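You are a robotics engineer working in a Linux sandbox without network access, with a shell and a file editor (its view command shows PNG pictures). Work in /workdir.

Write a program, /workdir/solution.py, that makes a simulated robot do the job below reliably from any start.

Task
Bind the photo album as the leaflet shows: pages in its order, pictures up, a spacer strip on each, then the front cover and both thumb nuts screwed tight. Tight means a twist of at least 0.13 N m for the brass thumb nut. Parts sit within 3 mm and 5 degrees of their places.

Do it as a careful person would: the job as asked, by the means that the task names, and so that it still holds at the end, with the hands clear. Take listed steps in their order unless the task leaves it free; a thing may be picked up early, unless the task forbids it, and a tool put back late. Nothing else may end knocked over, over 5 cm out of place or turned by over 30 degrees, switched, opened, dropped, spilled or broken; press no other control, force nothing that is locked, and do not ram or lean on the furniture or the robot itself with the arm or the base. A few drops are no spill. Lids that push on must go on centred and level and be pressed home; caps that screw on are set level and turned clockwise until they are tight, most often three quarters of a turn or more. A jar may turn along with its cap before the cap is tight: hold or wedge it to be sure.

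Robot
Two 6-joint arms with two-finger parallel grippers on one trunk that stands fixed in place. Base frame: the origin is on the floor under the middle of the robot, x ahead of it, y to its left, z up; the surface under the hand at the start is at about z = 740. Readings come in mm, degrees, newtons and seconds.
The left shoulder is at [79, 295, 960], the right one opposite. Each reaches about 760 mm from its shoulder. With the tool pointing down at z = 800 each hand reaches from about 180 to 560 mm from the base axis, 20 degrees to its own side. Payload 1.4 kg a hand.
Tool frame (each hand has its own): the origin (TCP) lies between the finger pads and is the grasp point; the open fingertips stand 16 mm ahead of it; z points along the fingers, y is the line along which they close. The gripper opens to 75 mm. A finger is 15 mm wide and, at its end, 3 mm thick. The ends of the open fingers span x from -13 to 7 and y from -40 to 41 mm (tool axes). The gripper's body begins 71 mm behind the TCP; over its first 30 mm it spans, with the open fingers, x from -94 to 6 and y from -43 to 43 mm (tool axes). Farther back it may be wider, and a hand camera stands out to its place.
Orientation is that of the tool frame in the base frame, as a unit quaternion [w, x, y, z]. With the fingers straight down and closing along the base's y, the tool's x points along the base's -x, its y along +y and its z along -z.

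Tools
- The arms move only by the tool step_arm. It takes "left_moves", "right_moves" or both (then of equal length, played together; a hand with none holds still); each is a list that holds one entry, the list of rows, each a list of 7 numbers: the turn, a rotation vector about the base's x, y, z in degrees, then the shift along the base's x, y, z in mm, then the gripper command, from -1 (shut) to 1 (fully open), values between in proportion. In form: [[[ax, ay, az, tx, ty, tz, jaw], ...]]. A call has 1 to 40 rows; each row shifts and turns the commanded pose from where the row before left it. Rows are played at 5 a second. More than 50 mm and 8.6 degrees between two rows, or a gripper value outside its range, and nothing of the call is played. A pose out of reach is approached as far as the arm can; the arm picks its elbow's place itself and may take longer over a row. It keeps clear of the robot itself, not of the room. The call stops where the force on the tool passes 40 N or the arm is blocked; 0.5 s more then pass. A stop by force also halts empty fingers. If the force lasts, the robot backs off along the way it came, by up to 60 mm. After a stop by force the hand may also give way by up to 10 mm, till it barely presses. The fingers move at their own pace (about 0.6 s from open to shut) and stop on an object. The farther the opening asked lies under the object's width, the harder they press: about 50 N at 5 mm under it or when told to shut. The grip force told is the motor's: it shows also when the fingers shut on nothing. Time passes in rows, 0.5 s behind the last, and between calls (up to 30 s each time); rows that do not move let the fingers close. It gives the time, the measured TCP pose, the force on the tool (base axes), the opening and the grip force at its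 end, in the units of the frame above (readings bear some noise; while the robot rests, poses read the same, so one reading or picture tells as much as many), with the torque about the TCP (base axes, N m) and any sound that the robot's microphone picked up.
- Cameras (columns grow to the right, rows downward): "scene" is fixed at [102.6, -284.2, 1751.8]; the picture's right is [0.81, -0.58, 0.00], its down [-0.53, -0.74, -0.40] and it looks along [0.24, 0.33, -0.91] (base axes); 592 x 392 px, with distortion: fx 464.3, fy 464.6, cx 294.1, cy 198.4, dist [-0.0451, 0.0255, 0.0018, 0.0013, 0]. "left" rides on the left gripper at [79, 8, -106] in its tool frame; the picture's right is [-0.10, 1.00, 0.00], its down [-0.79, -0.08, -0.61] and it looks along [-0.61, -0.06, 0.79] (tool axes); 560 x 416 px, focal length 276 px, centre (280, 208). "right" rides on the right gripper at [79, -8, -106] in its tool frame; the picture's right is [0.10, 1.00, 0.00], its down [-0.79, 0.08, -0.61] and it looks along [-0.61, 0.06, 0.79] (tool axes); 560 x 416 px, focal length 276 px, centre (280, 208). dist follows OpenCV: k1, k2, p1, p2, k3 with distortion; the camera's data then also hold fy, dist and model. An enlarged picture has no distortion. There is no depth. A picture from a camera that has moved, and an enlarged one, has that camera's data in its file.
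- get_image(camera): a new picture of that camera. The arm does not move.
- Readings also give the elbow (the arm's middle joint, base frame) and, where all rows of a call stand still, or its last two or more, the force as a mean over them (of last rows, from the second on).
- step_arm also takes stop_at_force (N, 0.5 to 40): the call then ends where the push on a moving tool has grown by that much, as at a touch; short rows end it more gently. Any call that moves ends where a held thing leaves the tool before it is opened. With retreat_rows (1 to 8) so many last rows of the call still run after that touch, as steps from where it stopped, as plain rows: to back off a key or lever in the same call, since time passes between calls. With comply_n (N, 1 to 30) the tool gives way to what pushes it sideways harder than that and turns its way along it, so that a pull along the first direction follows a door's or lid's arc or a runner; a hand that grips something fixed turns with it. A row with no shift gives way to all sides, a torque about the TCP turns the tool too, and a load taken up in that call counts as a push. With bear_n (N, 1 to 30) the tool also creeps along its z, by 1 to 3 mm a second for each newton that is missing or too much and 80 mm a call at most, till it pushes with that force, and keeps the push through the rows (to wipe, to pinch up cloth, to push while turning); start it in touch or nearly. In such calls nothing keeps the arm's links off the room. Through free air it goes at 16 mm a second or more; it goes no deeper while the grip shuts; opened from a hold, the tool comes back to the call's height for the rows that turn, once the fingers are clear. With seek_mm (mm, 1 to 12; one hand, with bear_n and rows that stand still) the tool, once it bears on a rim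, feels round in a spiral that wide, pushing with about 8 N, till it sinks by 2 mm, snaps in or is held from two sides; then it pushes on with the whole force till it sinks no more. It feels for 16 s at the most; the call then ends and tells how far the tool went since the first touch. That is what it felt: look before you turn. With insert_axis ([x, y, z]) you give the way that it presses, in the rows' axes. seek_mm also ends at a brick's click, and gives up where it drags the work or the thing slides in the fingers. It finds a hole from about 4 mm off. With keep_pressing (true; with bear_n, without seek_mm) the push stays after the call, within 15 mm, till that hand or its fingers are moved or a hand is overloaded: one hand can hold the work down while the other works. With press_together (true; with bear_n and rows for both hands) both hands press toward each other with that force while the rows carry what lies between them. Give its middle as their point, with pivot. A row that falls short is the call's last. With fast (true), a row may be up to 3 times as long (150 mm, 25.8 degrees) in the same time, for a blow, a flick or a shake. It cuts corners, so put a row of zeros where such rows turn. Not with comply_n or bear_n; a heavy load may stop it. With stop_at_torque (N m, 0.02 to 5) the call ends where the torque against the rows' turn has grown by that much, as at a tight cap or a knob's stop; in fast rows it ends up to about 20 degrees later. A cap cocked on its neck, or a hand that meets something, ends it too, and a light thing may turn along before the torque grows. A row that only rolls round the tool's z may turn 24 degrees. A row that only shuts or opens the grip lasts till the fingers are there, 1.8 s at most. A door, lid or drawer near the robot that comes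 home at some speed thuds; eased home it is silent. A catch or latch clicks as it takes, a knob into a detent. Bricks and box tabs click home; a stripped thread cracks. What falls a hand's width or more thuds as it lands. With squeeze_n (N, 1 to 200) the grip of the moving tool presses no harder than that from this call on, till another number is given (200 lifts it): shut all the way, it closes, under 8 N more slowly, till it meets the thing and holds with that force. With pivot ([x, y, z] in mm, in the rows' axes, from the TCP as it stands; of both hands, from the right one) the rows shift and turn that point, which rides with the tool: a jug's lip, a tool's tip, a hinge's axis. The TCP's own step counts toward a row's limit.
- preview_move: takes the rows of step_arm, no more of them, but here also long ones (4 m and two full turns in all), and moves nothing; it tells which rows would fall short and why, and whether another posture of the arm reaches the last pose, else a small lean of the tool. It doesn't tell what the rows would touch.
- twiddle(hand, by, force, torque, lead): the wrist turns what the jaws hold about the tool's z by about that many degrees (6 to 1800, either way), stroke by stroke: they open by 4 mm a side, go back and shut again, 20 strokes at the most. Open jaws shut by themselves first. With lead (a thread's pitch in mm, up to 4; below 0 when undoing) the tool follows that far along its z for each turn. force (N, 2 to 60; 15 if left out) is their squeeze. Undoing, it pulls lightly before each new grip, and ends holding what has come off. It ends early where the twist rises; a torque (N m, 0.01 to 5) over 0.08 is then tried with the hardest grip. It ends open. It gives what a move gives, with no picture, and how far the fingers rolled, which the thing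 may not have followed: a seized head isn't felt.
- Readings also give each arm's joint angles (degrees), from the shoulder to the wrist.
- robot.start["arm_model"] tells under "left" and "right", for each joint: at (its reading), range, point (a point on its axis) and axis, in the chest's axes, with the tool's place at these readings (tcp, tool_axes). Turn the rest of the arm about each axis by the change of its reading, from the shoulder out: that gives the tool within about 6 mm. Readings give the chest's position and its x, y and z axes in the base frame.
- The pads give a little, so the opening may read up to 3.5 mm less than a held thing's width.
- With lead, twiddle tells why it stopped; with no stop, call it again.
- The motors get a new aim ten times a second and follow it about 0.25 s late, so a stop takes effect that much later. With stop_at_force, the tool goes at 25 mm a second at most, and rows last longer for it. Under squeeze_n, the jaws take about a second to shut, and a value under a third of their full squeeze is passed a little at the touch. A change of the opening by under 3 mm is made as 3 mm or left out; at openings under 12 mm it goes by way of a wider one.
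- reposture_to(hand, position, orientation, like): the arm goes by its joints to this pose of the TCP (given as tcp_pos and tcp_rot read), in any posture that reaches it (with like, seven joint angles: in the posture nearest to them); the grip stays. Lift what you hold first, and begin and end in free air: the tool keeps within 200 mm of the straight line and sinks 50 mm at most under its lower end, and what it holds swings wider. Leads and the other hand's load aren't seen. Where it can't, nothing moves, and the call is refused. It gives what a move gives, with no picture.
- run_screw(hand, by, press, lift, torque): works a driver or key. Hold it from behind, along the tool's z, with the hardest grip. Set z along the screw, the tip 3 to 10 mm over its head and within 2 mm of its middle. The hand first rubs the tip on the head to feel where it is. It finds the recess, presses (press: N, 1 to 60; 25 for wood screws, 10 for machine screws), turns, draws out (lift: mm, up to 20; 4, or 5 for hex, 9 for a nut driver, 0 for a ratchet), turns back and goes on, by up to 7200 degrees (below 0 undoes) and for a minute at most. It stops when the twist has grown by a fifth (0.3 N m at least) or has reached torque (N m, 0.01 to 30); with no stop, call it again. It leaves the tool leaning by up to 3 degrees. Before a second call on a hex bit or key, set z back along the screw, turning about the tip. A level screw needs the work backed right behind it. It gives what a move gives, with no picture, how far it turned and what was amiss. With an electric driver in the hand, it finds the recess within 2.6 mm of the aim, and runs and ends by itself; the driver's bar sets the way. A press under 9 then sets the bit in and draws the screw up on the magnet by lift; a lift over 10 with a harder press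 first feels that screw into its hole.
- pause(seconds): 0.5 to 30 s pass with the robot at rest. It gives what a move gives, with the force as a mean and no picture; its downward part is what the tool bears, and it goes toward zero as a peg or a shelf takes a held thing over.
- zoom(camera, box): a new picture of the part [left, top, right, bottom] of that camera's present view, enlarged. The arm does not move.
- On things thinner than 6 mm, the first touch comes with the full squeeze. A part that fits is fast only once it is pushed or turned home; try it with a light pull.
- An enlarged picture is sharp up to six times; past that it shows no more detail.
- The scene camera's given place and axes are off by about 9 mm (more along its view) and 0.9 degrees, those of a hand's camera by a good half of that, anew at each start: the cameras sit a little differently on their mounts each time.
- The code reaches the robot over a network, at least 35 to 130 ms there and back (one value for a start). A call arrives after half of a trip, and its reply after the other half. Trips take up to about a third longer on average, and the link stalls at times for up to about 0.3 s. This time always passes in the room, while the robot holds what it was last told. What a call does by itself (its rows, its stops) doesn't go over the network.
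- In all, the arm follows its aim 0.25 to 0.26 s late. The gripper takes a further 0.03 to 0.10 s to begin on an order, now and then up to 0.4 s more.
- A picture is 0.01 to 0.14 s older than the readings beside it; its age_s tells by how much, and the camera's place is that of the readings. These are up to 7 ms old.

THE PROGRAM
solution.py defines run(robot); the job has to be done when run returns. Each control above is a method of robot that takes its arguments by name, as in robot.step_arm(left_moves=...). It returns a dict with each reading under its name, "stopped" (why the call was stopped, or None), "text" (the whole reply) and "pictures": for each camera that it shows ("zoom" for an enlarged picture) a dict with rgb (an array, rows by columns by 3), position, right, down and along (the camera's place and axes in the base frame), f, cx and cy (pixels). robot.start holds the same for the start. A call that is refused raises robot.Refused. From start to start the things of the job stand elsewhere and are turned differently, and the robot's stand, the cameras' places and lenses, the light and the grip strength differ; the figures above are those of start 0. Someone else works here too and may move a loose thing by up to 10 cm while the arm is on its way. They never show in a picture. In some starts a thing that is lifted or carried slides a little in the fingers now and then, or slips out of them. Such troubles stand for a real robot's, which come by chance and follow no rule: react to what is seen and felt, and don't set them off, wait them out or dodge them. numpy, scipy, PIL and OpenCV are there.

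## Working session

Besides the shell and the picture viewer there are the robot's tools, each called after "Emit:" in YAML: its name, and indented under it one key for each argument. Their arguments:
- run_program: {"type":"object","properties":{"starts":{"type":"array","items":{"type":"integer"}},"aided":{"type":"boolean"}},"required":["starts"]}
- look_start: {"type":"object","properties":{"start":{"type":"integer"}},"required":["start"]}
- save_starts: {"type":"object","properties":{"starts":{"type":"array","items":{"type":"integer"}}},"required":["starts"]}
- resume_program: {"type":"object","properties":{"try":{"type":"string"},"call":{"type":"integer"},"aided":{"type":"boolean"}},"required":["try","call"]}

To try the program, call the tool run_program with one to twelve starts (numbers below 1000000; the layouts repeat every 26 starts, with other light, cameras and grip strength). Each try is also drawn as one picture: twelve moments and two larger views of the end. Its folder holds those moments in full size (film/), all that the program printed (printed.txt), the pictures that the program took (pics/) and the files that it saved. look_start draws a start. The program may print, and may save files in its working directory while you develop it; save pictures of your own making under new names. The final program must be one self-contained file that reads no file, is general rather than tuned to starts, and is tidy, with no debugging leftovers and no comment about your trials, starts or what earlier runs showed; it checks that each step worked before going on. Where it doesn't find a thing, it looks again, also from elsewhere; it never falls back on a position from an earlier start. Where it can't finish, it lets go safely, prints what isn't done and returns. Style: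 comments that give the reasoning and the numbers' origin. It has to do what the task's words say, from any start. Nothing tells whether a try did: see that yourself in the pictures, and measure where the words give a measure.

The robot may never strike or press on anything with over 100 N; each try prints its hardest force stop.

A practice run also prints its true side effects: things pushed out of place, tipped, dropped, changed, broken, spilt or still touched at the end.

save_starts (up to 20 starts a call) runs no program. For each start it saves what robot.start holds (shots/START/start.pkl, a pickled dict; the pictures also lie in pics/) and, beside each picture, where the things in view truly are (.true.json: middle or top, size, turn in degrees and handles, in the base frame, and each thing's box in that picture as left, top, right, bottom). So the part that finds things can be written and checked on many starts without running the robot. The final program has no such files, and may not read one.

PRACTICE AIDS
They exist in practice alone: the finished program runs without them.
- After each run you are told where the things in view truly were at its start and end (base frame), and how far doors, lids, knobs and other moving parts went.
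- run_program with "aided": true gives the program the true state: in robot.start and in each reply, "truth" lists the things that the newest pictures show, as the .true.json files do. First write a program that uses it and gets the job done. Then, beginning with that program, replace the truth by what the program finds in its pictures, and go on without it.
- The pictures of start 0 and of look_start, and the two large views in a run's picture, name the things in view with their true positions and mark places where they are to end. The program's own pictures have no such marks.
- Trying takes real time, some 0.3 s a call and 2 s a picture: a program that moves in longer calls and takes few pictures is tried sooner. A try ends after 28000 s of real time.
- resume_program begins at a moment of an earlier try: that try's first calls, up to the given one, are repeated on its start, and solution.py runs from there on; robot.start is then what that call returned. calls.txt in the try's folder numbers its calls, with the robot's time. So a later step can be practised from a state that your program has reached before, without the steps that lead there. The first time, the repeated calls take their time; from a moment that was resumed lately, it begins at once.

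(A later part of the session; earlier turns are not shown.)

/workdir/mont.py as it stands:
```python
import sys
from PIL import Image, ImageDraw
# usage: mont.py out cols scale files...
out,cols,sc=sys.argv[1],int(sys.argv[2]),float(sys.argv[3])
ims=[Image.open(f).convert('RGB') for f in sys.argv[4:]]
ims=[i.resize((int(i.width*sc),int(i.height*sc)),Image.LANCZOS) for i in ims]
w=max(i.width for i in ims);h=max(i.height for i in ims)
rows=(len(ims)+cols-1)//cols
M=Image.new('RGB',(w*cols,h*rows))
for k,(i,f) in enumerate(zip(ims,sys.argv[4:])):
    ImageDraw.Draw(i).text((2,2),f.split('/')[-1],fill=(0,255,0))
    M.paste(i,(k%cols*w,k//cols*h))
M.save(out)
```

Emit:
run_program:
  starts: [27,45,50,44,36,55,52,32,31,41,51,28]

```text
start 27: the program ran to its end; ended at 711 s after 277 calls; force stops 0; side effects: none; picture: runs/034_start27/film.png
truly, at the start (base frame, mm): pink album page middle [530.0, -266.0, 826.0], turned 90.0 degrees; brown spacer strip middle [505.0, 250.0, 760.0], turned -90.0 degrees; yellow album page middle [380.0, -196.0, 826.0], turned 90.0 degrees; brown spacer strip middle [505.0, 190.0, 760.0], turned -90.0 degrees; green album page middle [530.0, -336.0, 826.0], turned 90.0 degrees; brown spacer strip middle [505.0, 130.0, 760.0], turned -90.0 degrees; orange album page middle [530.0, -196.0, 826.0], turned 90.0 degrees; brown spacer strip middle [370.0, 255.0, 760.0], turned -90.0 degrees; purple album page middle [380.0, -266.0, 826.0], turned 90.0 degrees; brown spacer strip middle [370.0, 200.0, 760.0], turned -90.0 degrees; album front cover middle [380.0, -340.0, 826.0], turned -50.0 degrees; brass thumb nut middle [355.0, 135.0, 752.0], turned 90.0 degrees; brass thumb nut middle [355.0, 75.0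, 752.0], turned 90.0 degrees; album back cover middle [485.0, -5.0, 802.0], turned -90.0 degrees; bookbinding project board middle [455.0, -50.0, 762.0], turned -90.0 degrees
truly, at the end (base frame, mm): pink album page middle [486.0, -7.0, 787.0], turned -90.0 degrees; brown spacer strip middle [487.0, 57.0, 788.0], turned -90.0 degrees; yellow album page middle [486.0, -7.0, 792.0], turned -90.0 degrees; brown spacer strip middle [487.0, 57.0, 793.0], turned -90.0 degrees; green album page middle [486.0, -5.0, 797.0], turned -90.0 degrees; brown spacer strip middle [487.0, 57.0, 814.0], turned -90.0 degrees; orange album page middle [530.0, -196.0, 826.0], turned 90.0 degrees; brown spacer strip middle [370.0, 255.0, 760.0], turned -90.0 degrees; purple album page middle [380.0, -266.0, 826.0], turned 90.0 degrees; brown spacer strip middle [370.0, 200.0, 760.0], turned -90.0 degrees; album front cover middle [380.0, -340.0, 826.0], turned 6.0 degrees; brass thumb nut middle [355.0, 135.0, 752.0], turned 90.0 degrees; brass thumb nut middle [355.0, 75.0, 752.0], turned 90.0 degrees; album back cover middle [486.0, -6.0, 802.0], turned -90.0 degrees; bookbinding project board middle [455.0, -50.0, 762.0], turned -90.0 degrees; photo album leaflet middle [769.0, -90.0, 873.0], turned -97.0 degrees
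FAILED Trouble('the spacer strip does not lie in its place on the posts')

start 45: the program ran to its end; ended at 1229 s after 678 calls; force stops 0; side effects: album nut1 is still touched; picture: runs/034_start45/film.png
truly, at the start (base frame, mm): pink album page middle [530.0, -116.0, 826.0], turned 90.0 degrees; brown spacer strip middle [505.0, 400.0, 760.0], turned -90.0 degrees; yellow album page middle [380.0, -46.0, 826.0], turned 90.0 degrees; brown spacer strip middle [505.0, 340.0, 760.0], turned -90.0 degrees; green album page middle [530.0, -186.0, 826.0], turned 90.0 degrees; brown spacer strip middle [505.0, 280.0, 760.0], turned -90.0 degrees; orange album page middle [530.0, -46.0, 826.0], turned 90.0 degrees; brown spacer strip middle [370.0, 405.0, 760.0], turned -90.0 degrees; purple album page middle [380.0, -116.0, 826.0], turned 90.0 degrees; brown spacer strip middle [370.0, 350.0, 760.0], turned -90.0 degrees; album front cover middle [380.0, -190.0, 826.0], turned -50.0 degrees; brass thumb nut middle [355.0, 285.0, 752.0], turned 90.0 degrees; brass thumb nut middle [355.0, 225.0, 752.0], turned 90.0 degrees; album back cover middle [485.0, 145.0, 802.0], turned -90.0 degrees; bookbinding project board middle [455.0, 100.0, 762.0], turned -90.0 degrees; keepsake box middle [465.0, -635.0, 755.0], turned -90.0 degrees
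truly, at the end (base frame, mm): pink album page middle [477.0, 139.0, 787.0], turned -92.0 degrees; brown spacer strip middle [478.0, 203.0, 788.0], turned -92.0 degrees; yellow album page middle [476.0, 139.0, 792.0], turned -92.0 degrees; brown spacer strip middle [479.0, 202.0, 793.0], turned -92.0 degrees; green album page middle [477.0, 139.0, 796.0], turned -92.0 degrees; brown spacer strip middle [479.0, 203.0, 797.0], turned -92.0 degrees; orange album page middle [477.0, 138.0, 801.0], turned -92.0 degrees; brown spacer strip middle [479.0, 202.0, 802.0], turned -92.0 degrees; purple album page middle [476.0, 138.0, 806.0], turned -92.0 degrees; brown spacer strip middle [478.0, 202.0, 807.0], turned -92.0 degrees; album front cover middle [475.0, 139.0, 810.0], turned -93.0 degrees; brass thumb nut middle [350.0, 284.0, 752.0], turned 88.0 degrees; brass thumb nut middle [509.0, 209.0, 832.0], turned 88.0 degrees; album back cover middle [476.0, 139.0, 802.0], turned -92.0 degrees; bookbinding project board middle [444.0, 96.0, 762.0], turned -92.0 degrees; photo album leaflet middle [778.0, 201.0, 873.0], turned -90.0 degrees
FAILED Trouble('the thumb nut does not go onto the posts')

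start 50: the program did not end by itself; ended at 71 s after 43 calls; force stops 0; side effects: none; picture: runs/034_start50/film.png
truly, at the start (base frame, mm): pink album page middle [530.0, -215.0, 826.0], turned 90.0 degrees; brown spacer strip middle [505.0, 300.0, 760.0], turned -90.0 degrees; yellow album page middle [380.0, -146.0, 826.0], turned 90.0 degrees; brown spacer strip middle [505.0, 240.0, 760.0], turned -90.0 degrees; green album page middle [530.0, -285.0, 826.0], turned 90.0 degrees; brown spacer strip middle [505.0, 180.0, 760.0], turned -90.0 degrees; orange album page middle [530.0, -145.0, 826.0], turned 90.0 degrees; brown spacer strip middle [370.0, 305.0, 760.0], turned -90.0 degrees; purple album page middle [380.0, -216.0, 826.0], turned 90.0 degrees; brown spacer strip middle [370.0, 250.0, 760.0], turned -90.0 degrees; album front cover middle [380.0, -290.0, 826.0], turned -50.0 degrees; brass thumb nut middle [355.0, 185.0, 752.0], turned 90.0 degrees; brass thumb nut middle [355.0, 125.0, 752.0], turned 90.0 degrees; keepsake box middle [465.0, -735.0, 755.0], turned -90.0 degrees; folded red t-shirt middle [501.0, -737.0, 775.0], turned -89.0 degrees; folded green t-shirt middle [508.0, -736.0, 754.0], turned -91.0 degrees
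truly, at the end (base frame, mm): pink album page middle [530.0, -215.0, 826.0], turned 90.0 degrees; brown spacer strip middle [505.0, 300.0, 760.0], turned -90.0 degrees; yellow album page middle [380.0, -146.0, 826.0], turned 90.0 degrees; brown spacer strip middle [505.0, 240.0, 760.0], turned -90.0 degrees; green album page middle [530.0, -285.0, 826.0], turned 90.0 degrees; brown spacer strip middle [505.0, 180.0, 760.0], turned -90.0 degrees; orange album page middle [530.0, -145.0, 826.0], turned 90.0 degrees; brown spacer strip middle [370.0, 305.0, 760.0], turned -90.0 degrees; purple album page middle [380.0, -216.0, 826.0], turned 90.0 degrees; brown spacer strip middle [370.0, 250.0, 760.0], turned -90.0 degrees; album front cover middle [380.0, -290.0, 826.0], turned -50.0 degrees; brass thumb nut middle [355.0, 185.0, 752.0], turned 90.0 degrees; brass thumb nut middle [355.0, 125.0, 752.0], turned 90.0 degrees; album back cover middle [485.0, 45.0, 802.0], turned -90.0 degrees; bookbinding project board middle [455.0, 0.0, 762.0], turned -90.0 degrees

start 44: the program ran to its end; ended at 290 s after 129 calls; force stops 0; side effects: album spacer1 is still touched; picture: runs/034_start44/film.png
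truly, at the start (base frame, mm): pink album page middle [480.0, -216.0, 826.0], turned 90.0 degrees; brown spacer strip middle [455.0, 300.0, 760.0], turned -90.0 degrees; yellow album page middle [330.0, -146.0, 826.0], turned 90.0 degrees; brown spacer strip middle [455.0, 240.0, 760.0], turned -90.0 degrees; green album page middle [480.0, -286.0, 826.0], turned 90.0 degrees; brown spacer strip middle [455.0, 180.0, 760.0], turned -90.0 degrees; orange album page middle [480.0, -146.0, 826.0], turned 90.0 degrees; brown spacer strip middle [320.0, 305.0, 760.0], turned -90.0 degrees; purple album page middle [330.0, -216.0, 826.0], turned 90.0 degrees; brown spacer strip middle [320.0, 250.0, 760.0], turned -90.0 degrees; album front cover middle [330.0, -290.0, 826.0], turned -51.0 degrees; brass thumb nut middle [305.0, 185.0, 752.0], turned 90.0 degrees; brass thumb nut middle [295.0, 138.0, 752.0], turned 39.0 degrees; album back cover middle [435.0, 45.0, 802.0], turned -90.0 degrees; bookbinding project board middle [405.0, 0.0, 762.0], turned -90.0 degrees; folded red t-shirt middle [450.0, -737.0, 775.0], turned -89.0 degrees
truly, at the end (base frame, mm): pink album page middle [429.0, 40.0, 787.0], turned -91.0 degrees; brown spacer strip middle [429.0, 104.0, 788.0], turned -91.0 degrees; yellow album page middle [428.0, 41.0, 792.0], turned -91.0 degrees; brown spacer strip middle [435.0, 108.0, 846.0], turned -90.0 degrees; green album page middle [466.0, -290.0, 826.0], turned 89.0 degrees; brown spacer strip middle [451.0, 176.0, 760.0], turned -91.0 degrees; orange album page middle [469.0, -151.0, 826.0], turned 89.0 degrees; brown spacer strip middle [319.0, 304.0, 760.0], turned -91.0 degrees; purple album page middle [317.0, -217.0, 826.0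], turned 89.0 degrees; brown spacer strip middle [318.0, 249.0, 760.0], turned -91.0 degrees; album front cover middle [315.0, -292.0, 826.0], turned -20.0 degrees; brass thumb nut middle [301.0, 184.0, 752.0], turned 89.0 degrees; brass thumb nut middle [291.0, 137.0, 752.0], turned 38.0 degrees; album back cover middle [428.0, 41.0, 802.0], turned -91.0 degrees; bookbinding project board middle [397.0, -3.0, 762.0], turned -91.0 degrees; photo album leaflet middle [727.0, 50.0, 873.0], turned -80.0 degrees
FAILED Trouble('the spacer strip is not to be seen in the hand')

start 36: the program ran to its end; ended at 1207 s after 496 calls; force stops 0; side effects: none; picture: runs/034_start36/film.png
truly, at the start (base frame, mm): pink album page middle [580.0, -216.0, 826.0], turned 90.0 degrees; brown spacer strip middle [555.0, 300.0, 760.0], turned -90.0 degrees; yellow album page middle [430.0, -146.0, 826.0], turned 90.0 degrees; brown spacer strip middle [555.0, 240.0, 760.0], turned -90.0 degrees; green album page middle [580.0, -286.0, 826.0], turned 90.0 degrees; brown spacer strip middle [555.0, 180.0, 760.0], turned -90.0 degrees; orange album page middle [580.0, -146.0, 826.0], turned 90.0 degrees; brown spacer strip middle [420.0, 305.0, 760.0], turned -90.0 degrees; purple album page middle [430.0, -216.0, 826.0], turned 90.0 degrees; brown spacer strip middle [420.0, 250.0, 760.0], turned -90.0 degrees; album front cover middle [430.0, -290.0, 826.0], turned -50.0 degrees; brass thumb nut middle [405.0, 185.0, 752.0], turned 90.0 degrees; brass thumb nut middle [405.0, 125.0, 752.0], turned 90.0 degrees
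truly, at the end (base frame, mm): pink album page middle [535.0, 44.0, 787.0], turned -90.0 degrees; brown spacer strip middle [536.0, 108.0, 788.0], turned -90.0 degrees; yellow album page middle [536.0, 44.0, 792.0], turned -90.0 degrees; green album page middle [535.0, 45.0, 796.0], turned -90.0 degrees; brown spacer strip middle [535.0, 109.0, 797.0], turned -90.0 degrees; orange album page middle [535.0, 45.0, 801.0], turned -90.0 degrees; brown spacer strip middle [535.0, 109.0, 802.0], turned -90.0 degrees; purple album page middle [535.0, 44.0, 806.0], turned -90.0 degrees; album front cover middle [534.0, 45.0, 810.0], turned -90.0 degrees; brass thumb nut middle [405.0, 185.0, 752.0], turned 90.0 degrees; brass thumb nut middle [691.0, 100.0, 750.0], turned -173.0 degrees; album back cover middle [535.0, 45.0, 802.0], turned -90.0 degrees; bookbinding project board middle [505.0, 0.0, 762.0], turned -90.0 degrees
FAILED Trouble('the thumb nut gets lost again and again')

start 55: the program ran to its end; ended at 1158 s after 425 calls; force stops 0; side effects: none; picture: runs/034_start55/film.png
truly, at the start (base frame, mm): pink album page middle [480.0, -165.0, 826.0], turned 90.0 degrees; brown spacer strip middle [455.0, 350.0, 760.0], turned -90.0 degrees; yellow album page middle [330.0, -96.0, 826.0], turned 90.0 degrees; brown spacer strip middle [455.0, 290.0, 760.0], turned -90.0 degrees; green album page middle [480.0, -235.0, 826.0], turned 90.0 degrees; brown spacer strip middle [455.0, 230.0, 760.0], turned -90.0 degrees; orange album page middle [480.0, -95.0, 826.0], turned 90.0 degrees; brown spacer strip middle [320.0, 355.0, 760.0], turned -90.0 degrees; purple album page middle [330.0, -166.0, 826.0], turned 90.0 degrees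; brown spacer strip middle [320.0, 300.0, 760.0], turned -90.0 degrees; album front cover middle [330.0, -240.0, 826.0], turned -49.0 degrees; brass thumb nut middle [305.0, 235.0, 752.0], turned 90.0 degrees; brass thumb nut middle [318.0, 161.0, 752.0], turned -103.0 degrees; album back cover middle [435.0, 95.0, 802.0], turned -90.0 degrees; bookbinding project board middle [405.0, 50.0, 762.0], turned -90.0 degrees; folded red t-shirt middle [451.0, -687.0, 775.0], turned -89.0 degrees
truly, at the end (base frame, mm): pink album page middle [434.0, 95.0, 787.0], turned -90.0 degrees; yellow album page middle [435.0, 96.0, 792.0], turned -90.0 degrees; brown spacer strip middle [434.0, 159.0, 793.0], turned -90.0 degrees; green album page middle [435.0, 95.0, 797.0], turned -90.0 degrees; brown spacer strip middle [435.0, 159.0, 798.0], turned -90.0 degrees; orange album page middle [435.0, 95.0, 802.0], turned -90.0 degrees; brown spacer strip middle [435.0, 160.0, 802.0], turned -90.0 degrees; purple album page middle [435.0, 95.0, 806.0], turned -90.0 degrees; brown spacer strip middle [435.0, 160.0, 807.0], turned -90.0 degrees; album front cover middle [434.0, 96.0, 810.0], turned -90.0 degrees; brass thumb nut middle [467.0, 159.0, 817.0], turned -99.0 degrees; album back cover middle [434.0, 96.0, 802.0], turned -90.0 degrees; bookbinding project board middle [405.0, 50.0, 762.0], turned -90.0 degrees; photo album leaflet middle [733.0, -7.0, 873.0], turned -104.0 degrees; folded red t-shirt middle [451.0, -687.0, 775.0], turned -89.0 degrees; keepsake box middle [415.0, -685.0, 755.0], turned -90.0 degrees
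FAILED Trouble('the left arm stopped: stopped in row 9 (left hand): the held thing left the tool; the commanded pose is now the measured one')

start 52: the program ran to its end; ended at 374 s after 133 calls; force stops 0; side effects: none; picture: runs/034_start52/film.png
truly, at the start (base frame, mm): pink album page middle [480.0, -216.0, 826.0], turned 90.0 degrees; brown spacer strip middle [455.0, 300.0, 760.0], turned -90.0 degrees; yellow album page middle [330.0, -146.0, 826.0], turned 90.0 degrees; brown spacer strip middle [455.0, 240.0, 760.0], turned -90.0 degrees; green album page middle [480.0, -286.0, 826.0], turned 90.0 degrees; brown spacer strip middle [455.0, 180.0, 760.0], turned -90.0 degrees; orange album page middle [480.0, -146.0, 826.0], turned 90.0 degrees; brown spacer strip middle [320.0, 305.0, 760.0], turned -90.0 degrees; purple album page middle [330.0, -216.0, 826.0], turned 90.0 degrees; brown spacer strip middle [320.0, 250.0, 760.0], turned -90.0 degrees; album front cover middle [330.0, -290.0, 826.0], turned -51.0 degrees; brass thumb nut middle [304.0, 193.0, 752.0], turned 75.0 degrees; brass thumb nut middle [293.0, 138.0, 752.0], turned -109.0 degrees; album back cover middle [435.0, 45.0, 802.0], turned -90.0 degrees; bookbinding project board middle [405.0, 0.0, 762.0], turned -90.0 degrees; keepsake box middle [415.0, -735.0, 755.0], turned -90.0 degrees
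truly, at the end (base frame, mm): pink album page middle [436.0, 44.0, 787.0], turned -90.0 degrees; brown spacer strip middle [437.0, 108.0, 814.0], turned -90.0 degrees; yellow album page middle [330.0, -146.0, 826.0], turned 90.0 degrees; brown spacer strip middle [455.0, 240.0, 760.0], turned -90.0 degrees; green album page middle [480.0, -286.0, 826.0], turned 90.0 degrees; brown spacer strip middle [455.0, 180.0, 760.0], turned -90.0 degrees; orange album page middle [480.0, -146.0, 826.0], turned 90.0 degrees; brown spacer strip middle [320.0, 305.0, 760.0], turned -90.0 degrees; purple album page middle [330.0, -216.0, 826.0], turned 90.0 degrees; brown spacer strip middle [320.0, 250.0, 760.0], turned -90.0 degrees; album front cover middle [330.0, -290.0, 826.0], turned -21.0 degrees; brass thumb nut middle [304.0, 193.0, 752.0], turned 75.0 degrees; brass thumb nut middle [293.0, 138.0, 752.0], turned -109.0 degrees; album back cover middle [436.0, 44.0, 802.0], turned -90.0 degrees; bookbinding project board middle [405.0, 0.0, 762.0], turned -90.0 degrees; photo album leaflet middle [718.0, 40.0, 873.0], turned -94.0 degrees
FAILED Trouble('the spacer strip does not lie in its place on the posts')

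start 32: the program ran to its end; ended at 1618 s after 606 calls; force stops 0; side effects: album nut0 is still touched; picture: runs/034_start32/film.png
truly, at the start (base frame, mm): pink album page middle [580.0, -215.0, 826.0], turned 90.0 degrees; brown spacer strip middle [555.0, 300.0, 760.0], turned -90.0 degrees; yellow album page middle [430.0, -146.0, 826.0], turned 90.0 degrees; brown spacer strip middle [555.0, 240.0, 760.0], turned -90.0 degrees; green album page middle [580.0, -285.0, 826.0], turned 90.0 degrees; brown spacer strip middle [555.0, 180.0, 760.0], turned -90.0 degrees; orange album page middle [580.0, -145.0, 826.0], turned 90.0 degrees; brown spacer strip middle [420.0, 305.0, 760.0], turned -90.0 degrees; purple album page middle [430.0, -216.0, 826.0], turned 90.0 degrees; brown spacer strip middle [420.0, 250.0, 760.0], turned -90.0 degrees; album front cover middle [430.0, -290.0, 826.0], turned -50.0 degrees; brass thumb nut middle [405.0, 185.0, 752.0], turned 90.0 degrees; brass thumb nut middle [405.0, 125.0, 752.0], turned 90.0 degrees; album back cover middle [535.0, 45.0, 802.0], turned -90.0 degrees; bookbinding project board middle [505.0, 0.0, 762.0], turned -90.0 degrees
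truly, at the end (base frame, mm): pink album page middle [519.0, 37.0, 787.0], turned -94.0 degrees; brown spacer strip middle [523.0, 100.0, 788.0], turned -94.0 degrees; yellow album page middle [519.0, 37.0, 792.0], turned -94.0 degrees; brown spacer strip middle [523.0, 101.0, 793.0], turned -94.0 degrees; green album page middle [519.0, 36.0, 797.0], turned -94.0 degrees; brown spacer strip middle [523.0, 100.0, 798.0], turned -93.0 degrees; orange album page middle [520.0, 36.0, 802.0], turned -93.0 degrees; brown spacer strip middle [523.0, 100.0, 802.0], turned -93.0 degrees; purple album page middle [519.0, 36.0, 806.0], turned -93.0 degrees; brown spacer strip middle [524.0, 100.0, 807.0], turned -93.0 degrees; album front cover middle [520.0, 36.0, 810.0], turned -93.0 degrees; brass thumb nut middle [491.0, 112.0, 834.0], turned 85.0 degrees; brass thumb nut middle [556.0, 99.0, 817.0], turned 63.0 degrees; album back cover middle [519.0, 37.0, 802.0], turned -94.0 degrees; bookbinding project board middle [487.0, -7.0, 762.0], turned -93.0 degrees; photo album leaflet middle [853.0, 70.0, 873.0], turned -82.0 degrees
FAILED Trouble('the thumb nut does not go onto the posts')

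start 31: the program ran to its end; ended at 1479 s after 543 calls; force stops 0; side effects: album nut0 is still touched; album nut0 does not stay where it was left; picture: runs/034_start31/film.png
truly, at the start (base frame, mm): pink album page middle [580.0, -266.0, 826.0], turned 90.0 degrees; brown spacer strip middle [555.0, 250.0, 760.0], turned -90.0 degrees; yellow album page middle [430.0, -196.0, 826.0], turned 90.0 degrees; brown spacer strip middle [555.0, 190.0, 760.0], turned -90.0 degrees; green album page middle [580.0, -336.0, 826.0], turned 90.0 degrees; brown spacer strip middle [555.0, 130.0, 760.0], turned -90.0 degrees; orange album page middle [580.0, -196.0, 826.0], turned 90.0 degrees; brown spacer strip middle [420.0, 255.0, 760.0], turned -90.0 degrees; purple album page middle [430.0, -266.0, 826.0], turned 90.0 degrees; brown spacer strip middle [420.0, 200.0, 760.0], turned -90.0 degrees; album front cover middle [430.0, -340.0, 826.0], turned -50.0 degrees; brass thumb nut middle [405.0, 135.0, 752.0], turned 90.0 degrees; brass thumb nut middle [405.0, 75.0, 752.0], turned 90.0 degrees; album back cover middle [535.0, -5.0, 802.0], turned -90.0 degrees; bookbinding project board middle [505.0, -50.0, 762.0], turned -90.0 degrees
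truly, at the end (base frame, mm): pink album page middle [534.0, -5.0, 787.0], turned -91.0 degrees; brown spacer strip middle [535.0, 59.0, 788.0], turned -91.0 degrees; yellow album page middle [535.0, -4.0, 792.0], turned -91.0 degrees; brown spacer strip middle [536.0, 59.0, 793.0], turned -90.0 degrees; green album page middle [535.0, -5.0, 797.0], turned -90.0 degrees; brown spacer strip middle [536.0, 59.0, 798.0], turned -90.0 degrees; orange album page middle [534.0, -5.0, 802.0], turned -91.0 degrees; brown spacer strip middle [536.0, 59.0, 802.0], turned -91.0 degrees; purple album page middle [535.0, -4.0, 806.0], turned -91.0 degrees; brown spacer strip middle [536.0, 59.0, 807.0], turned -90.0 degrees; album front cover middle [536.0, -5.0, 810.0], turned -90.0 degrees; brass thumb nut middle [506.0, 62.0, 837.0], turned 89.0 degrees; brass thumb nut middle [569.0, 59.0, 817.0], turned 63.0 degrees; album back cover middle [535.0, -5.0, 802.0], turned -91.0 degrees; bookbinding project board middle [505.0, -50.0, 762.0], turned -90.0 degrees; photo album leaflet middle [849.0, -10.0, 873.0], turned -96.0 degrees
FAILED Trouble('the thumb nut does not go onto the posts')

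start 41: the program ran to its end; ended at 1104 s after 428 calls; force stops 0; side effects: none; picture: runs/034_start41/film.png
truly, at the start (base frame, mm): pink album page middle [530.0, -165.0, 826.0], turned 90.0 degrees; brown spacer strip middle [505.0, 350.0, 760.0], turned -90.0 degrees; yellow album page middle [380.0, -96.0, 826.0], turned 90.0 degrees; brown spacer strip middle [505.0, 290.0, 760.0], turned -90.0 degrees; green album page middle [530.0, -235.0, 826.0], turned 90.0 degrees; brown spacer strip middle [505.0, 230.0, 760.0], turned -90.0 degrees; orange album page middle [530.0, -95.0, 826.0], turned 90.0 degrees; brown spacer strip middle [370.0, 355.0, 760.0], turned -90.0 degrees; purple album page middle [380.0, -166.0, 826.0], turned 90.0 degrees; brown spacer strip middle [370.0, 300.0, 760.0], turned -90.0 degrees; album front cover middle [380.0, -240.0, 826.0], turned -50.0 degrees; brass thumb nut middle [355.0, 235.0, 752.0], turned 90.0 degrees; brass thumb nut middle [355.0, 175.0, 752.0], turned 90.0 degrees; album back cover middle [485.0, 95.0, 802.0], turned -90.0 degrees; bookbinding project board middle [455.0, 50.0, 762.0], turned -90.0 degrees; keepsake box middle [465.0, -685.0, 755.0], turned -90.0 degrees
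truly, at the end (base frame, mm): pink album page middle [484.0, 95.0, 787.0], turned -89.0 degrees; brown spacer strip middle [483.0, 159.0, 788.0], turned -89.0 degrees; yellow album page middle [485.0, 96.0, 792.0], turned -90.0 degrees; brown spacer strip middle [484.0, 160.0, 793.0], turned -90.0 degrees; green album page middle [484.0, 96.0, 797.0], turned -90.0 degrees; brown spacer strip middle [484.0, 159.0, 798.0], turned -89.0 degrees; orange album page middle [485.0, 95.0, 802.0], turned -89.0 degrees; brown spacer strip middle [484.0, 159.0, 802.0], turned -89.0 degrees; purple album page middle [484.0, 95.0, 806.0], turned -89.0 degrees; brown spacer strip middle [484.0, 159.0, 807.0], turned -89.0 degrees; album front cover middle [485.0, 96.0, 810.0], turned -88.0 degrees; brass thumb nut middle [355.0, 235.0, 752.0], turned 90.0 degrees; brass thumb nut middle [517.0, 160.0, 817.0], turned 66.0 degrees; album back cover middle [484.0, 95.0, 802.0], turned -90.0 degrees; bookbinding project board middle [455.0, 50.0, 762.0], turned -90.0 degrees; photo album leaflet middle [767.0, 64.0, 873.0], turned -82.0 degrees
FAILED Trouble('the left arm stopped: stopped in row 7 (left hand): the held thing left the tool; the commanded pose is now the measured one')

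start 51: the program ran to its end; ended at 120 s after 56 calls; force stops 0; side effects: album pink is still touched; picture: runs/034_start51/film.png
truly, at the start (base frame, mm): pink album page middle [580.0, -165.0, 826.0], turned 90.0 degrees; brown spacer strip middle [555.0, 350.0, 760.0], turned -90.0 degrees; yellow album page middle [430.0, -96.0, 826.0], turned 90.0 degrees; brown spacer strip middle [555.0, 290.0, 760.0], turned -90.0 degrees; green album page middle [580.0, -235.0, 826.0], turned 90.0 degrees; brown spacer strip middle [555.0, 230.0, 760.0], turned -90.0 degrees; orange album page middle [580.0, -95.0, 826.0], turned 90.0 degrees; brown spacer strip middle [420.0, 355.0, 760.0], turned -90.0 degrees; purple album page middle [430.0, -166.0, 826.0], turned 90.0 degrees; brown spacer strip middle [420.0, 300.0, 760.0], turned -90.0 degrees; album front cover middle [430.0, -240.0, 826.0], turned -50.0 degrees; brass thumb nut middle [405.0, 235.0, 752.0], turned 90.0 degrees; brass thumb nut middle [405.0, 175.0, 752.0], turned 90.0 degrees; keepsake box middle [515.0, -685.0, 755.0], turned -90.0 degrees; folded red t-shirt middle [551.0, -687.0, 775.0], turned -89.0 degrees; toy cube middle [377.0, -785.0, 761.0], turned -78.0 degrees
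truly, at the end (base frame, mm): pink album page middle [575.0, -165.0, 829.0], turned 86.0 degrees; brown spacer strip middle [555.0, 350.0, 760.0], turned -90.0 degrees; yellow album page middle [430.0, -95.0, 826.0], turned 90.0 degrees; brown spacer strip middle [555.0, 290.0, 760.0], turned -90.0 degrees; green album page middle [580.0, -235.0, 826.0], turned 90.0 degrees; brown spacer strip middle [555.0, 230.0, 760.0], turned -90.0 degrees; orange album page middle [580.0, -95.0, 826.0], turned 90.0 degrees; brown spacer strip middle [420.0, 355.0, 760.0], turned -90.0 degrees; purple album page middle [430.0, -165.0, 826.0], turned 90.0 degrees; brown spacer strip middle [420.0, 300.0, 760.0], turned -90.0 degrees; album front cover middle [430.0, -240.0, 826.0], turned -8.0 degrees; brass thumb nut middle [405.0, 235.0, 752.0], turned 90.0 degrees; bookbinding project board middle [505.0, 50.0, 762.0], turned -90.0 degrees; album back cover middle [535.0, 95.0, 802.0], turned -90.0 degrees; photo album leaflet middle [818.0, 24.0, 873.0], turned -100.0 degrees
FAILED Trouble('the right arm stopped: stopped in row 13 (right hand): the arm was blocked; the commanded pose is now the measured one')

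start 28: the program ran to its end; ended at 2082 s after 794 calls; force stops 0; side effects: none; picture: runs/034_start28/film.png
truly, at the start (base frame, mm): pink album page middle [580.0, -215.0, 826.0], turned 90.0 degrees; brown spacer strip middle [555.0, 300.0, 760.0], turned -90.0 degrees; yellow album page middle [430.0, -146.0, 826.0], turned 90.0 degrees; brown spacer strip middle [555.0, 240.0, 760.0], turned -90.0 degrees; green album page middle [580.0, -285.0, 826.0], turned 90.0 degrees; brown spacer strip middle [555.0, 180.0, 760.0], turned -90.0 degrees; orange album page middle [580.0, -145.0, 826.0], turned 90.0 degrees; brown spacer strip middle [420.0, 305.0, 760.0], turned -90.0 degrees; purple album page middle [430.0, -216.0, 826.0], turned 90.0 degrees; brown spacer strip middle [420.0, 250.0, 760.0], turned -90.0 degrees; album front cover middle [430.0, -290.0, 826.0], turned -50.0 degrees; brass thumb nut middle [405.0, 185.0, 752.0], turned 90.0 degrees; brass thumb nut middle [405.0, 125.0, 752.0], turned 90.0 degrees
truly, at the end (base frame, mm): pink album page middle [536.0, 44.0, 787.0], turned -91.0 degrees; brown spacer strip middle [535.0, 108.0, 788.0], turned -91.0 degrees; yellow album page middle [536.0, 44.0, 792.0], turned -91.0 degrees; brown spacer strip middle [536.0, 108.0, 793.0], turned -91.0 degrees; green album page middle [534.0, 44.0, 797.0], turned -91.0 degrees; brown spacer strip middle [536.0, 108.0, 798.0], turned -91.0 degrees; orange album page middle [535.0, 44.0, 801.0], turned -91.0 degrees; brown spacer strip middle [535.0, 108.0, 802.0], turned -91.0 degrees; purple album page middle [535.0, 44.0, 806.0], turned -91.0 degrees; brown spacer strip middle [535.0, 109.0, 807.0], turned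 -90.0 degrees; album front cover middle [535.0, 45.0, 810.0], turned -90.0 degrees; brass thumb nut middle [503.0, 109.0, 817.0], turned 30.0 degrees; brass thumb nut middle [569.0, 108.0, 817.0], turned 33.0 degrees
```

```bash
cd /workdir; ls runs | tail -12 | tr '\n' ' '; n=$(ls runs | tail -1 | cut -c1-3); dev/R $n
```

```text
034_start27 034_start28 034_start31 034_start32 034_start36 034_start41 034_start44 034_start45 034_start50 034_start51 034_start52 034_start55 #### 034_start27 6 steps, calls: 50 30 22 22 40 18 
spacer strip seated 6 [.47 .15 14.5 -1.12 .16 -.01] .8
spacer strip seated 6 [.88 -.3 16.2 .61 -.19 .18] .96
spacer strip seated 6 [.76 -.08 16.22 .74 -.21 .21] .97
spacer strip seated 6 [.84 -.14 16.22 .58 -.13 .18] .97
lib.Trouble: the spacer strip does not lie in its place on the posts
#### 034_start28 14 steps, calls: 50 25 68 20 28 22 22 19 35 17 47 116 157 145 21 
spacer strip seated 15 [.68 .1 24.54 -1.2 .48 -.11] .89
spacer strip seated 6 [.45 -.06 2.95 1.13 -.58 .02] .71
spacer strip seated 15 [.71 -.45 25.6 2.91 -.51 -.01] .92
spacer strip seated 15 [.8 -.41 25.78 1.67 -.35 .15] .9
spacer strip seated 6 [-1.05 .33 11.68 -1.59 .38 .11] .93
spacer strip seated 6 [.37 -.27 .01 -1.81 -.05 -.08] .96
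front cover seated 6 [.91 .63 3.91 .37 -1.52 .12] .9
tight [.07 .13 .19 .09 .19 .13 .14 .17 .26 .31 .28] .08
tight [.09 .19 .27 .26 .38] .06
tight [.3 .28 .19 .18 .43 .25 .13 .27 .37 .22] .08
DONE
#### 034_start31 13 steps, calls: 50 18 34 18 25 19 25 22 25 17 28 25 127 
tight [.13 .08 .16 .23 .26 .27] .09
lib.Trouble: the thumb nut does not go onto the posts
#### 034_start32 13 steps, calls: 50 23 48 18 55 18 25 19 31 17 54 17 125 
spacer strip seated 15 [.7 .3 24.29 -1.44 -.14 -.16] .85
spacer strip seated 6 [.48 -.18 2.36 2.52 -.08 .06] .61
spacer strip seated 15 [.82 -.45 25.67 1.5 -.16 .15] .93
spacer strip seated 6 [.53 .2 19.13 -.14 .07 -.03] .82
spacer strip seated 6 [.04 -.14 -1.91 .31 .29 .02] .61
spacer strip seated 15 [.88 -.41 20.95 1.51 -.1 .25] .94
spacer strip seated 15 [.82 -.34 20.98 1.43 -.27 .16] .95
spacer strip seated 6 [-. .19 1.48 -2.57 .09 .04] .85
tight [.07 .24 .27 .41] .06
lib.Trouble: the thumb nut does not go onto the posts
#### 034_start36 12 steps, calls: 50 30 25 18 49 18 46 21 54 35 31 19 
spacer strip seated 6 [.03 .25 11.57 -1.41 .36 -.01] .95
spacer strip seated 6 [.68 .18 11.72 .86 -.23 .08] .95
spacer strip seated 6 [.92 .39 11.61 1.05 -.31 .1] .94
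Looking again, as the thumb nut is not on its post.
Looking again, as the thumb nut is no longer where it was.
Looking again, as the thumb nut is no longer where it was.
Looking again, as the thumb nut is no longer where it was.
Looking again, as the thumb nut is no longer where it was.
Looking again, as the thumb nut is no longer where it was.
lib.Trouble: the thumb nut gets lost again and again
#### 034_start41 12 steps, calls: 50 18 22 20 22 20 28 18 31 23 31 17 
lib.Trouble: the left arm stopped: stopped in row 7 (left hand): the held thing left the tool; the commanded pose is now the measured one
#### 034_start44 4 steps, calls: 50 18 22 22 
lib.Trouble: the spacer strip is not to be seen in the hand
#### 034_start45 12 steps, calls: 51 22 31 39 28 22 25 25 53 17 22 25 
spacer strip seated 6 [-.47 -.03 1.24 .5 -1.88 -.01] .72
spacer strip seated 15 [-.49 -.28 1.66 .45 -1.9 -.01] .76
lib.Trouble: the thumb nut does not go onto the posts
#### 034_start50 0 steps, calls: 
#### 034_start51 1 steps, calls: 50 
lib.Trouble: the right arm stopped: stopped in row 13 (right hand): the arm was blocked; the commanded pose is now the measured one
#### 034_start52 2 steps, calls: 50 18 
spacer strip seated 15 [.59 .04 25.03 -1.3 .31 -.21] .94
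spacer strip seated 6 [.22 . 2.14 1.04 -.45 .04] .66
spacer strip seated 15 [.77 .06 25.58 1.74 -.51 .1] .95
spacer strip seated 6 [-.01 -.01 1.54 2.32 -.22 -.02] .61
spacer strip seated 15 [.67 .15 25.3 1.59 -.26 .03] .95
spacer strip seated 6 [-.08 -.1 1.41 2.59 -.13 .] .61
spacer strip seated 15 [.68 .1 25.31 1.6 -.18 .02] .93
lib.Trouble: the spacer strip does not lie in its place on the posts
#### 034_start55 12 steps, calls: 50 28 25 18 58 18 31 18 28 17 22 19 
spacer strip seated 6 [.66 .22 19.16 1.34 .16 -.11] .68
spacer strip seated 15 [.7 .03 19.27 1.76 .1 -.08] .66
spacer strip seated 28 [.89 -.07 19.95 -2.11 .14 -.16] .86
spacer strip seated 6 [.49 .05 21.32 2.58 -.14 -.03] .94
spacer strip seated 6 [.43 .04 21.49 2.69 -.06 -.04] .94
lib.Trouble: the left arm stopped: stopped in row 9 (left hand): the held thing left the tool; the commanded pose is now the measured one
```

```bash
cd /workdir; cat runs/034_start50/printed.txt | tail -5; tail -3 runs/034_start50/fits.txt; ls runs/034_start50; free -m; echo; echo 44; dev/L 034_start44 | sed -n '/== 3/,/Traceback/p'; echo 45; dev/L 034_start45 | sed -n '/== 11/,/Traceback/p' | head -16 | cut -c1-130; echo 31; dev/L 034_start31 | sed -n '/== 12/,/Traceback/p' | head -16| cut -c1-130;  echo 32; dev/L 034_start32 | sed -n '/== 12/,/Traceback/p' | head -16| cut -c1-130; echo 36; dev/L 034_start36 | sed -n '/== 11/,/Looking/p' | head -26| cut -c1-130
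```

```text
37 31 ['board', 'back cover'] [0.94 0.96] [ 3.62 -9.51  4.8   0.77  0.41 -0.08]
40 32 ['board', 'back cover'] [0.81 0.  ] [ 1.34 -0.68 -1.49  0.   -0.51 -0.17]
43 33 ['board', 'back cover'] [0.87 0.  ] [-0.22 -0.62 -1.44  0.06  0.04  0.04]
calls.txt
film
film.png
fits.txt
log.txt
o
pics
printed.txt
solution.py
               total        used        free      shared  buff/cache   available
Mem:            3984         348        3092          13         775        3636
Swap:              0           0           0

44
== 3 its spacer strip 112
opening spacer strip 19.5
watch [.85 .9 .93] [-.11 63.51 785.] .37
 seen [.52 .75 .65 .79] 2 seen [.59 .54 .66 .87] 5 seen [.55 .6 .6 .8] 6Traceback (most recent call last):
45
== 11 the farther thumb nut 360
 grip miss [.07 .47 2.55]
 grip miss [-.79 .56 -.76]
opening thumb nut 21.0
watch [.77 .08 .39] [-.58 63.18 785.] .14
 seen [.91 .63 .28 .19] 2 seen [.75 .58 .42 .38] 1.0 miss [-.44 -.61 -.03 .29 .36 .22]
 seen [.8 .58 .09 .43] 1.0 down [.14 -3.48 1.01] [-2.95] [-.7 .5 2.8]
 seen [.83 .57 .06 .43] 1.0 miss [2.55 -2.57 2.97 -.22 -.14 -.2]
 seen [.83 .55 .03 .41] 1.0 miss [-1.38 -.56 .01 -.03 .42 .05]
 seen [.82 .53 .06 .42] 1.0 miss [1.23 -.17 -.01 .19 -. .12]
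 seen [.82 .55 .13 .42] 1.0 miss [.13 1.24 .82 .07 .01 -.22]
 seen [.85 .56 .18 .4] 1.0 miss [-.12 -.25 -1.18 -.23 .15 .17]
 seen [.88 .55 .04 .5] 1.0 down [.64 -.94 .89] [-.5] [.3 1.8 3.8]
 seen [.82 .57 .05 .56] 1.0 down [1.1 -1.01 .78] [-.33] [-.1 .4 4.8]
 seen [.8 .59 .08 .59] 1.0 down [1.33 -1.08 .71] [-.27] [1.1 .2 5.3]
 seen [.79 .56 .05 .62] 1.0 down [1.52 -1.17 .7] [-.27] [1.2 .5 6.5]
31
== 12 the nearer thumb nut 433
 grip miss [1.4 -.66 2.86]
 grip miss [-1.54 .69 -1.16]
 grip miss [1.67 -.83 1.35]
 grip miss [-.35 .1 -.64]
opening thumb nut 21.1
watch [.92 .75 .9] [.47 64.9 785.] -.18
 seen [.91 .79 .79 .79] 2 seen [.91 .82 .83 .77] 1.0 miss [1.34 4.08 16.26 -.37 -.99 -.4]
 seen [.91 .83 .82 .82] 1.0 miss [2.92 2.49 20.08 -.73 -1.27 -.55]
 seen [.91 .82 .79 .8] 1.0 miss [1.33 3.66 15.17 -.41 -.66 -.49]
 seen [.91 .84 .78 .78] 1.0 miss [3.13 2.81 13.41 -.85 -1.03 -.54]
 seen [.91 .83 .85 .79] 1.0 miss [1.35 4.2 12.52 -.39 -.72 -.2]
 seen [.89 .82 .82 .8] 1.0 miss [.43 3.01 13.3 -.72 -.29 -.35]
 seen [.91 .84 .76 .78] 1.0 miss [7.24 3.76 11.69 -.54 -1.52 -.53]
 seen [.91 .81 .82 .78] 1.0 miss [1.63 4.55 8.12 -.51 -.59 -.12]
 seen [.91 .82 .81 .78] 1.0 miss [-.88 2.76 11.43 -.93 .17 -.29]
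32
== 12 the nearer thumb nut 500
 grip miss [.26 -.17 3.18]
 grip miss [-.94 -.03 -.35]
opening thumb nut 20.7
watch [.7 .14 .36] [.35 64.38 785.] -.31
 seen [.91 .38 .23 .26] 2 seen [.83 .33 .25 .24] 1.0 miss [2.46 .48 14.44 -.51 -.67 -.43]
 seen [.9 .3 .19 .23] 1.0 miss [-2.59 4.8 5.47 -.59 -1.04 -.55]
 seen [.89 .39 .2 .16] 1.0 miss [2.19 4.4 18.24 .06 -1.22 -.22]
 seen [.91 .33 .17 .24] 1.0 miss [-.04 2.13 11.06 -.59 -.61 -.71]
 seen [.91 .35 .23 .27] 1.0 miss [2.68 3.68 12.7 -1.15 -1.45 -.58]
 seen [.91 .36 .18 .29] 1.0 miss [2.38 5.13 16.11 -.8 -1.38 -.23]
 seen [.89 .36 .23 .34] 1.0 miss [3.5 4.95 18.77 -.82 -1.36 -.76]
 seen [.89 .39 .27 .24] 1.0 miss [7.76 3.36 18.67 -1.04 -.6 -.43]
 seen [.9 .34 .5 .17] 1.0 miss [2.73 1.76 3.71 -1.01 .03 .45]
 seen [.91 .35 .58 .2] 1.0 miss [3.7 4.28 5.66 .08 .17 .69]
 seen [.91 .41 .46 .22] 1.0 miss [4.14 1.32 7.31 -.65 -.9 .35]
36
== 11 the farther thumb nut 396
 grip miss [-.69 -.22 3.43]
 grip miss [-1.1 . -1.87]
 grip miss [2.11 -1.34 1.1]
 grip miss [-1.4 .44 -1.18]
opening thumb nut 20.8
watch [.92 .62 .93] [.46 63.25 785.] .2
 seen [.88 .88 .74 .91] 2 seen [.91 .88 .82 .86] 1.0 miss [-2.42 1.71 -1.28 -.05 -.05 .04]
 seen [.89 .89 .8 .85] 1.0 miss [1.45 -.78 1.64 -.39 -.12 -.03]
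 seen [.8 .89 .79 .9] 1.0 miss [1.16 .82 1.05 . -1.2 -.14]
 seen [.85 .89 .85 .88] 1.0 miss [-1.59 -1.05 -2.28 .21 -.65 .29]
 seen [.91 .9 .85 .91] 1.0 miss [-.92 -.36 -2.39 .24 -.4 .23]
 seen [.87 .89 .8 .84] 1.0 miss [.44 -.02 1.4 -.16 -.43 -.24]
 seen [.42 .82 .78 .8] 1.0 seen [.91 .9 .84 .86] 3.0 down [1.4 -.62 -.51] [.16] [-2.3 1.4 1.3]
 seen [.28 .88 .46 .68] 1.0 seen [.91 .9 .82 .7] 3.0 down [-.9 .29 -2.11] [-.2] [-5.8 2.6 -1.8]
 seen [.91 .92 .87 .8] 1.0 down [-.8 .51 -2.67] [.05] [-3.7 1.1 1.8]
Looking again, as the thumb nut is not on its post.
```

```bash
cd /workdir; dmesg 2>/dev/null | grep -i -e 'killed process' | tail -2; for s in 44 45 32; do echo "#### $s $(grep '^==' runs/034_start$s/log.txt | awk '{printf "%s:%s ",$2,$NF}')"; grep "'back cover'\] " runs/034_start$s/fits.txt | awk '$1>50' | sed -E "s/\['.*'\]//; s/[][]/ /g" | awk '{if($3<0.7||sqrt($5^2+$6^2+$7^2)>3.5)print $1,$3,$4,"|",$5,$6,$7,$8,$9,$10}' | head -9; done; o=runs/034_start44/o;  python mont.py v/a.png 3 0.6 $(ls $o/* | tail -22 | sed -n '1p;3p;5p;8p;11p;12p'); ls $o | tail -22 | tr '\n' ' '
```

```text
#### 44 0:50 1:68 2:90 3:112 
58 0.96 0.95 | 3.39 3.5 1.3 0.03 0.01 1.27
61 0.91 0.92 | 0.69 4.34 5.94 -0.49 0.12 0.58
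70 0.88 0. | 3.05 1.8 -1.75 -0.16 -0.12 1.43
77 0.9 0.89 | 7.97 4.05 1.12 -0.22 0.09 1.4
92 0.92 0.86 | 9.03 -0.76 -1.4 -0.06 -0.22 1.16
98 0.96 0.63 | 1.89 4.4 0.82 0.13 -0.02 1.29
121 0.92 0.87 | 9.66 1.48 -0.73 -0.15 0.18 1.28
#### 45 0:51 1:73 2:104 3:143 4:171 5:193 6:218 7:243 8:296 9:313 10:335 11:360 
82 0.75 0.96 | -3.29 0.04 1.75 -0.35 0.1 -0.14
179 0.96 0.54 | 4.48 5.82 0.32 0.04 -0. 1.87
195 0.88 0.87 | 4.82 2.18 0.2 -0.03 -0.06 1.9
202 0.88 0.73 | 12.63 1.21 -1.62 -0.01 -0.24 1.43
221 0.85 0.56 | 8.21 1.99 -3.68 0.13 -1.61 1.92
227 0.92 0.29 | 3.28 4.96 1.4 0.18 -0.21 1.9
252 0.88 0.67 | 9.42 5.28 -0.73 -0.24 -0.24 1.85
298 0.89 0.57 | 12.41 -1.41 -3.09 -0.16 -0.68 1.41
304 0.91 0.48 | 2.79 4.99 -0.06 0.04 -0.11 1.88
#### 32 0:50 1:73 2:121 3:139 4:194 5:212 6:237 7:256 8:287 9:304 10:358 11:375 12:500 
59 0.97 0.94 | 3.59 2.78 0.08 0.36 -0.03 1.37
62 0.88 0.75 | 0.92 2.48 3.7 -1.54 -0.11 0.15
82 0.89 0.93 | 6.29 4.14 -0.86 -0.35 0.01 1.34
103 0.92 0.77 | 4.02 1.38 0.6 -0.03 -0.12 1.25
113 0.96 0.93 | 3.37 1.31 1.46 -0.05 -0.12 1.26
123 0.92 0.71 | 4.87 -2.96 -2.32 -0.3 -0.3 1.22
129 0.96 0.9 | 2.64 3.2 0.18 -0.09 0.48 1.19
196 0.88 0. | 5.74 3.16 -2.12 0.16 -0.77 0.77
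240 0.92 0.69 | 5.32 1.43 -1.54 0.02 -0.76 1.29
0099_68a.jpg 0099_68b.jpg 0101_69a.jpg 0103_70a.jpg 0105_71a.jpg 0107_72a.jpg 0109_73a.jpg 0112_74a.jpg 0114_75a.jpg 0115_76a.jpg 0121_77a.jpg 0122_78a.jpg 0122_78b.jpg 0125_79a.jpg 0125_80a.jpg 0125_80b.jpg 0127_81a.jpg 0127_82a.jpg 0127_82b.jpg 0129_83a.jpg 0129_84a.jpg 0129_84b.jpg 
```

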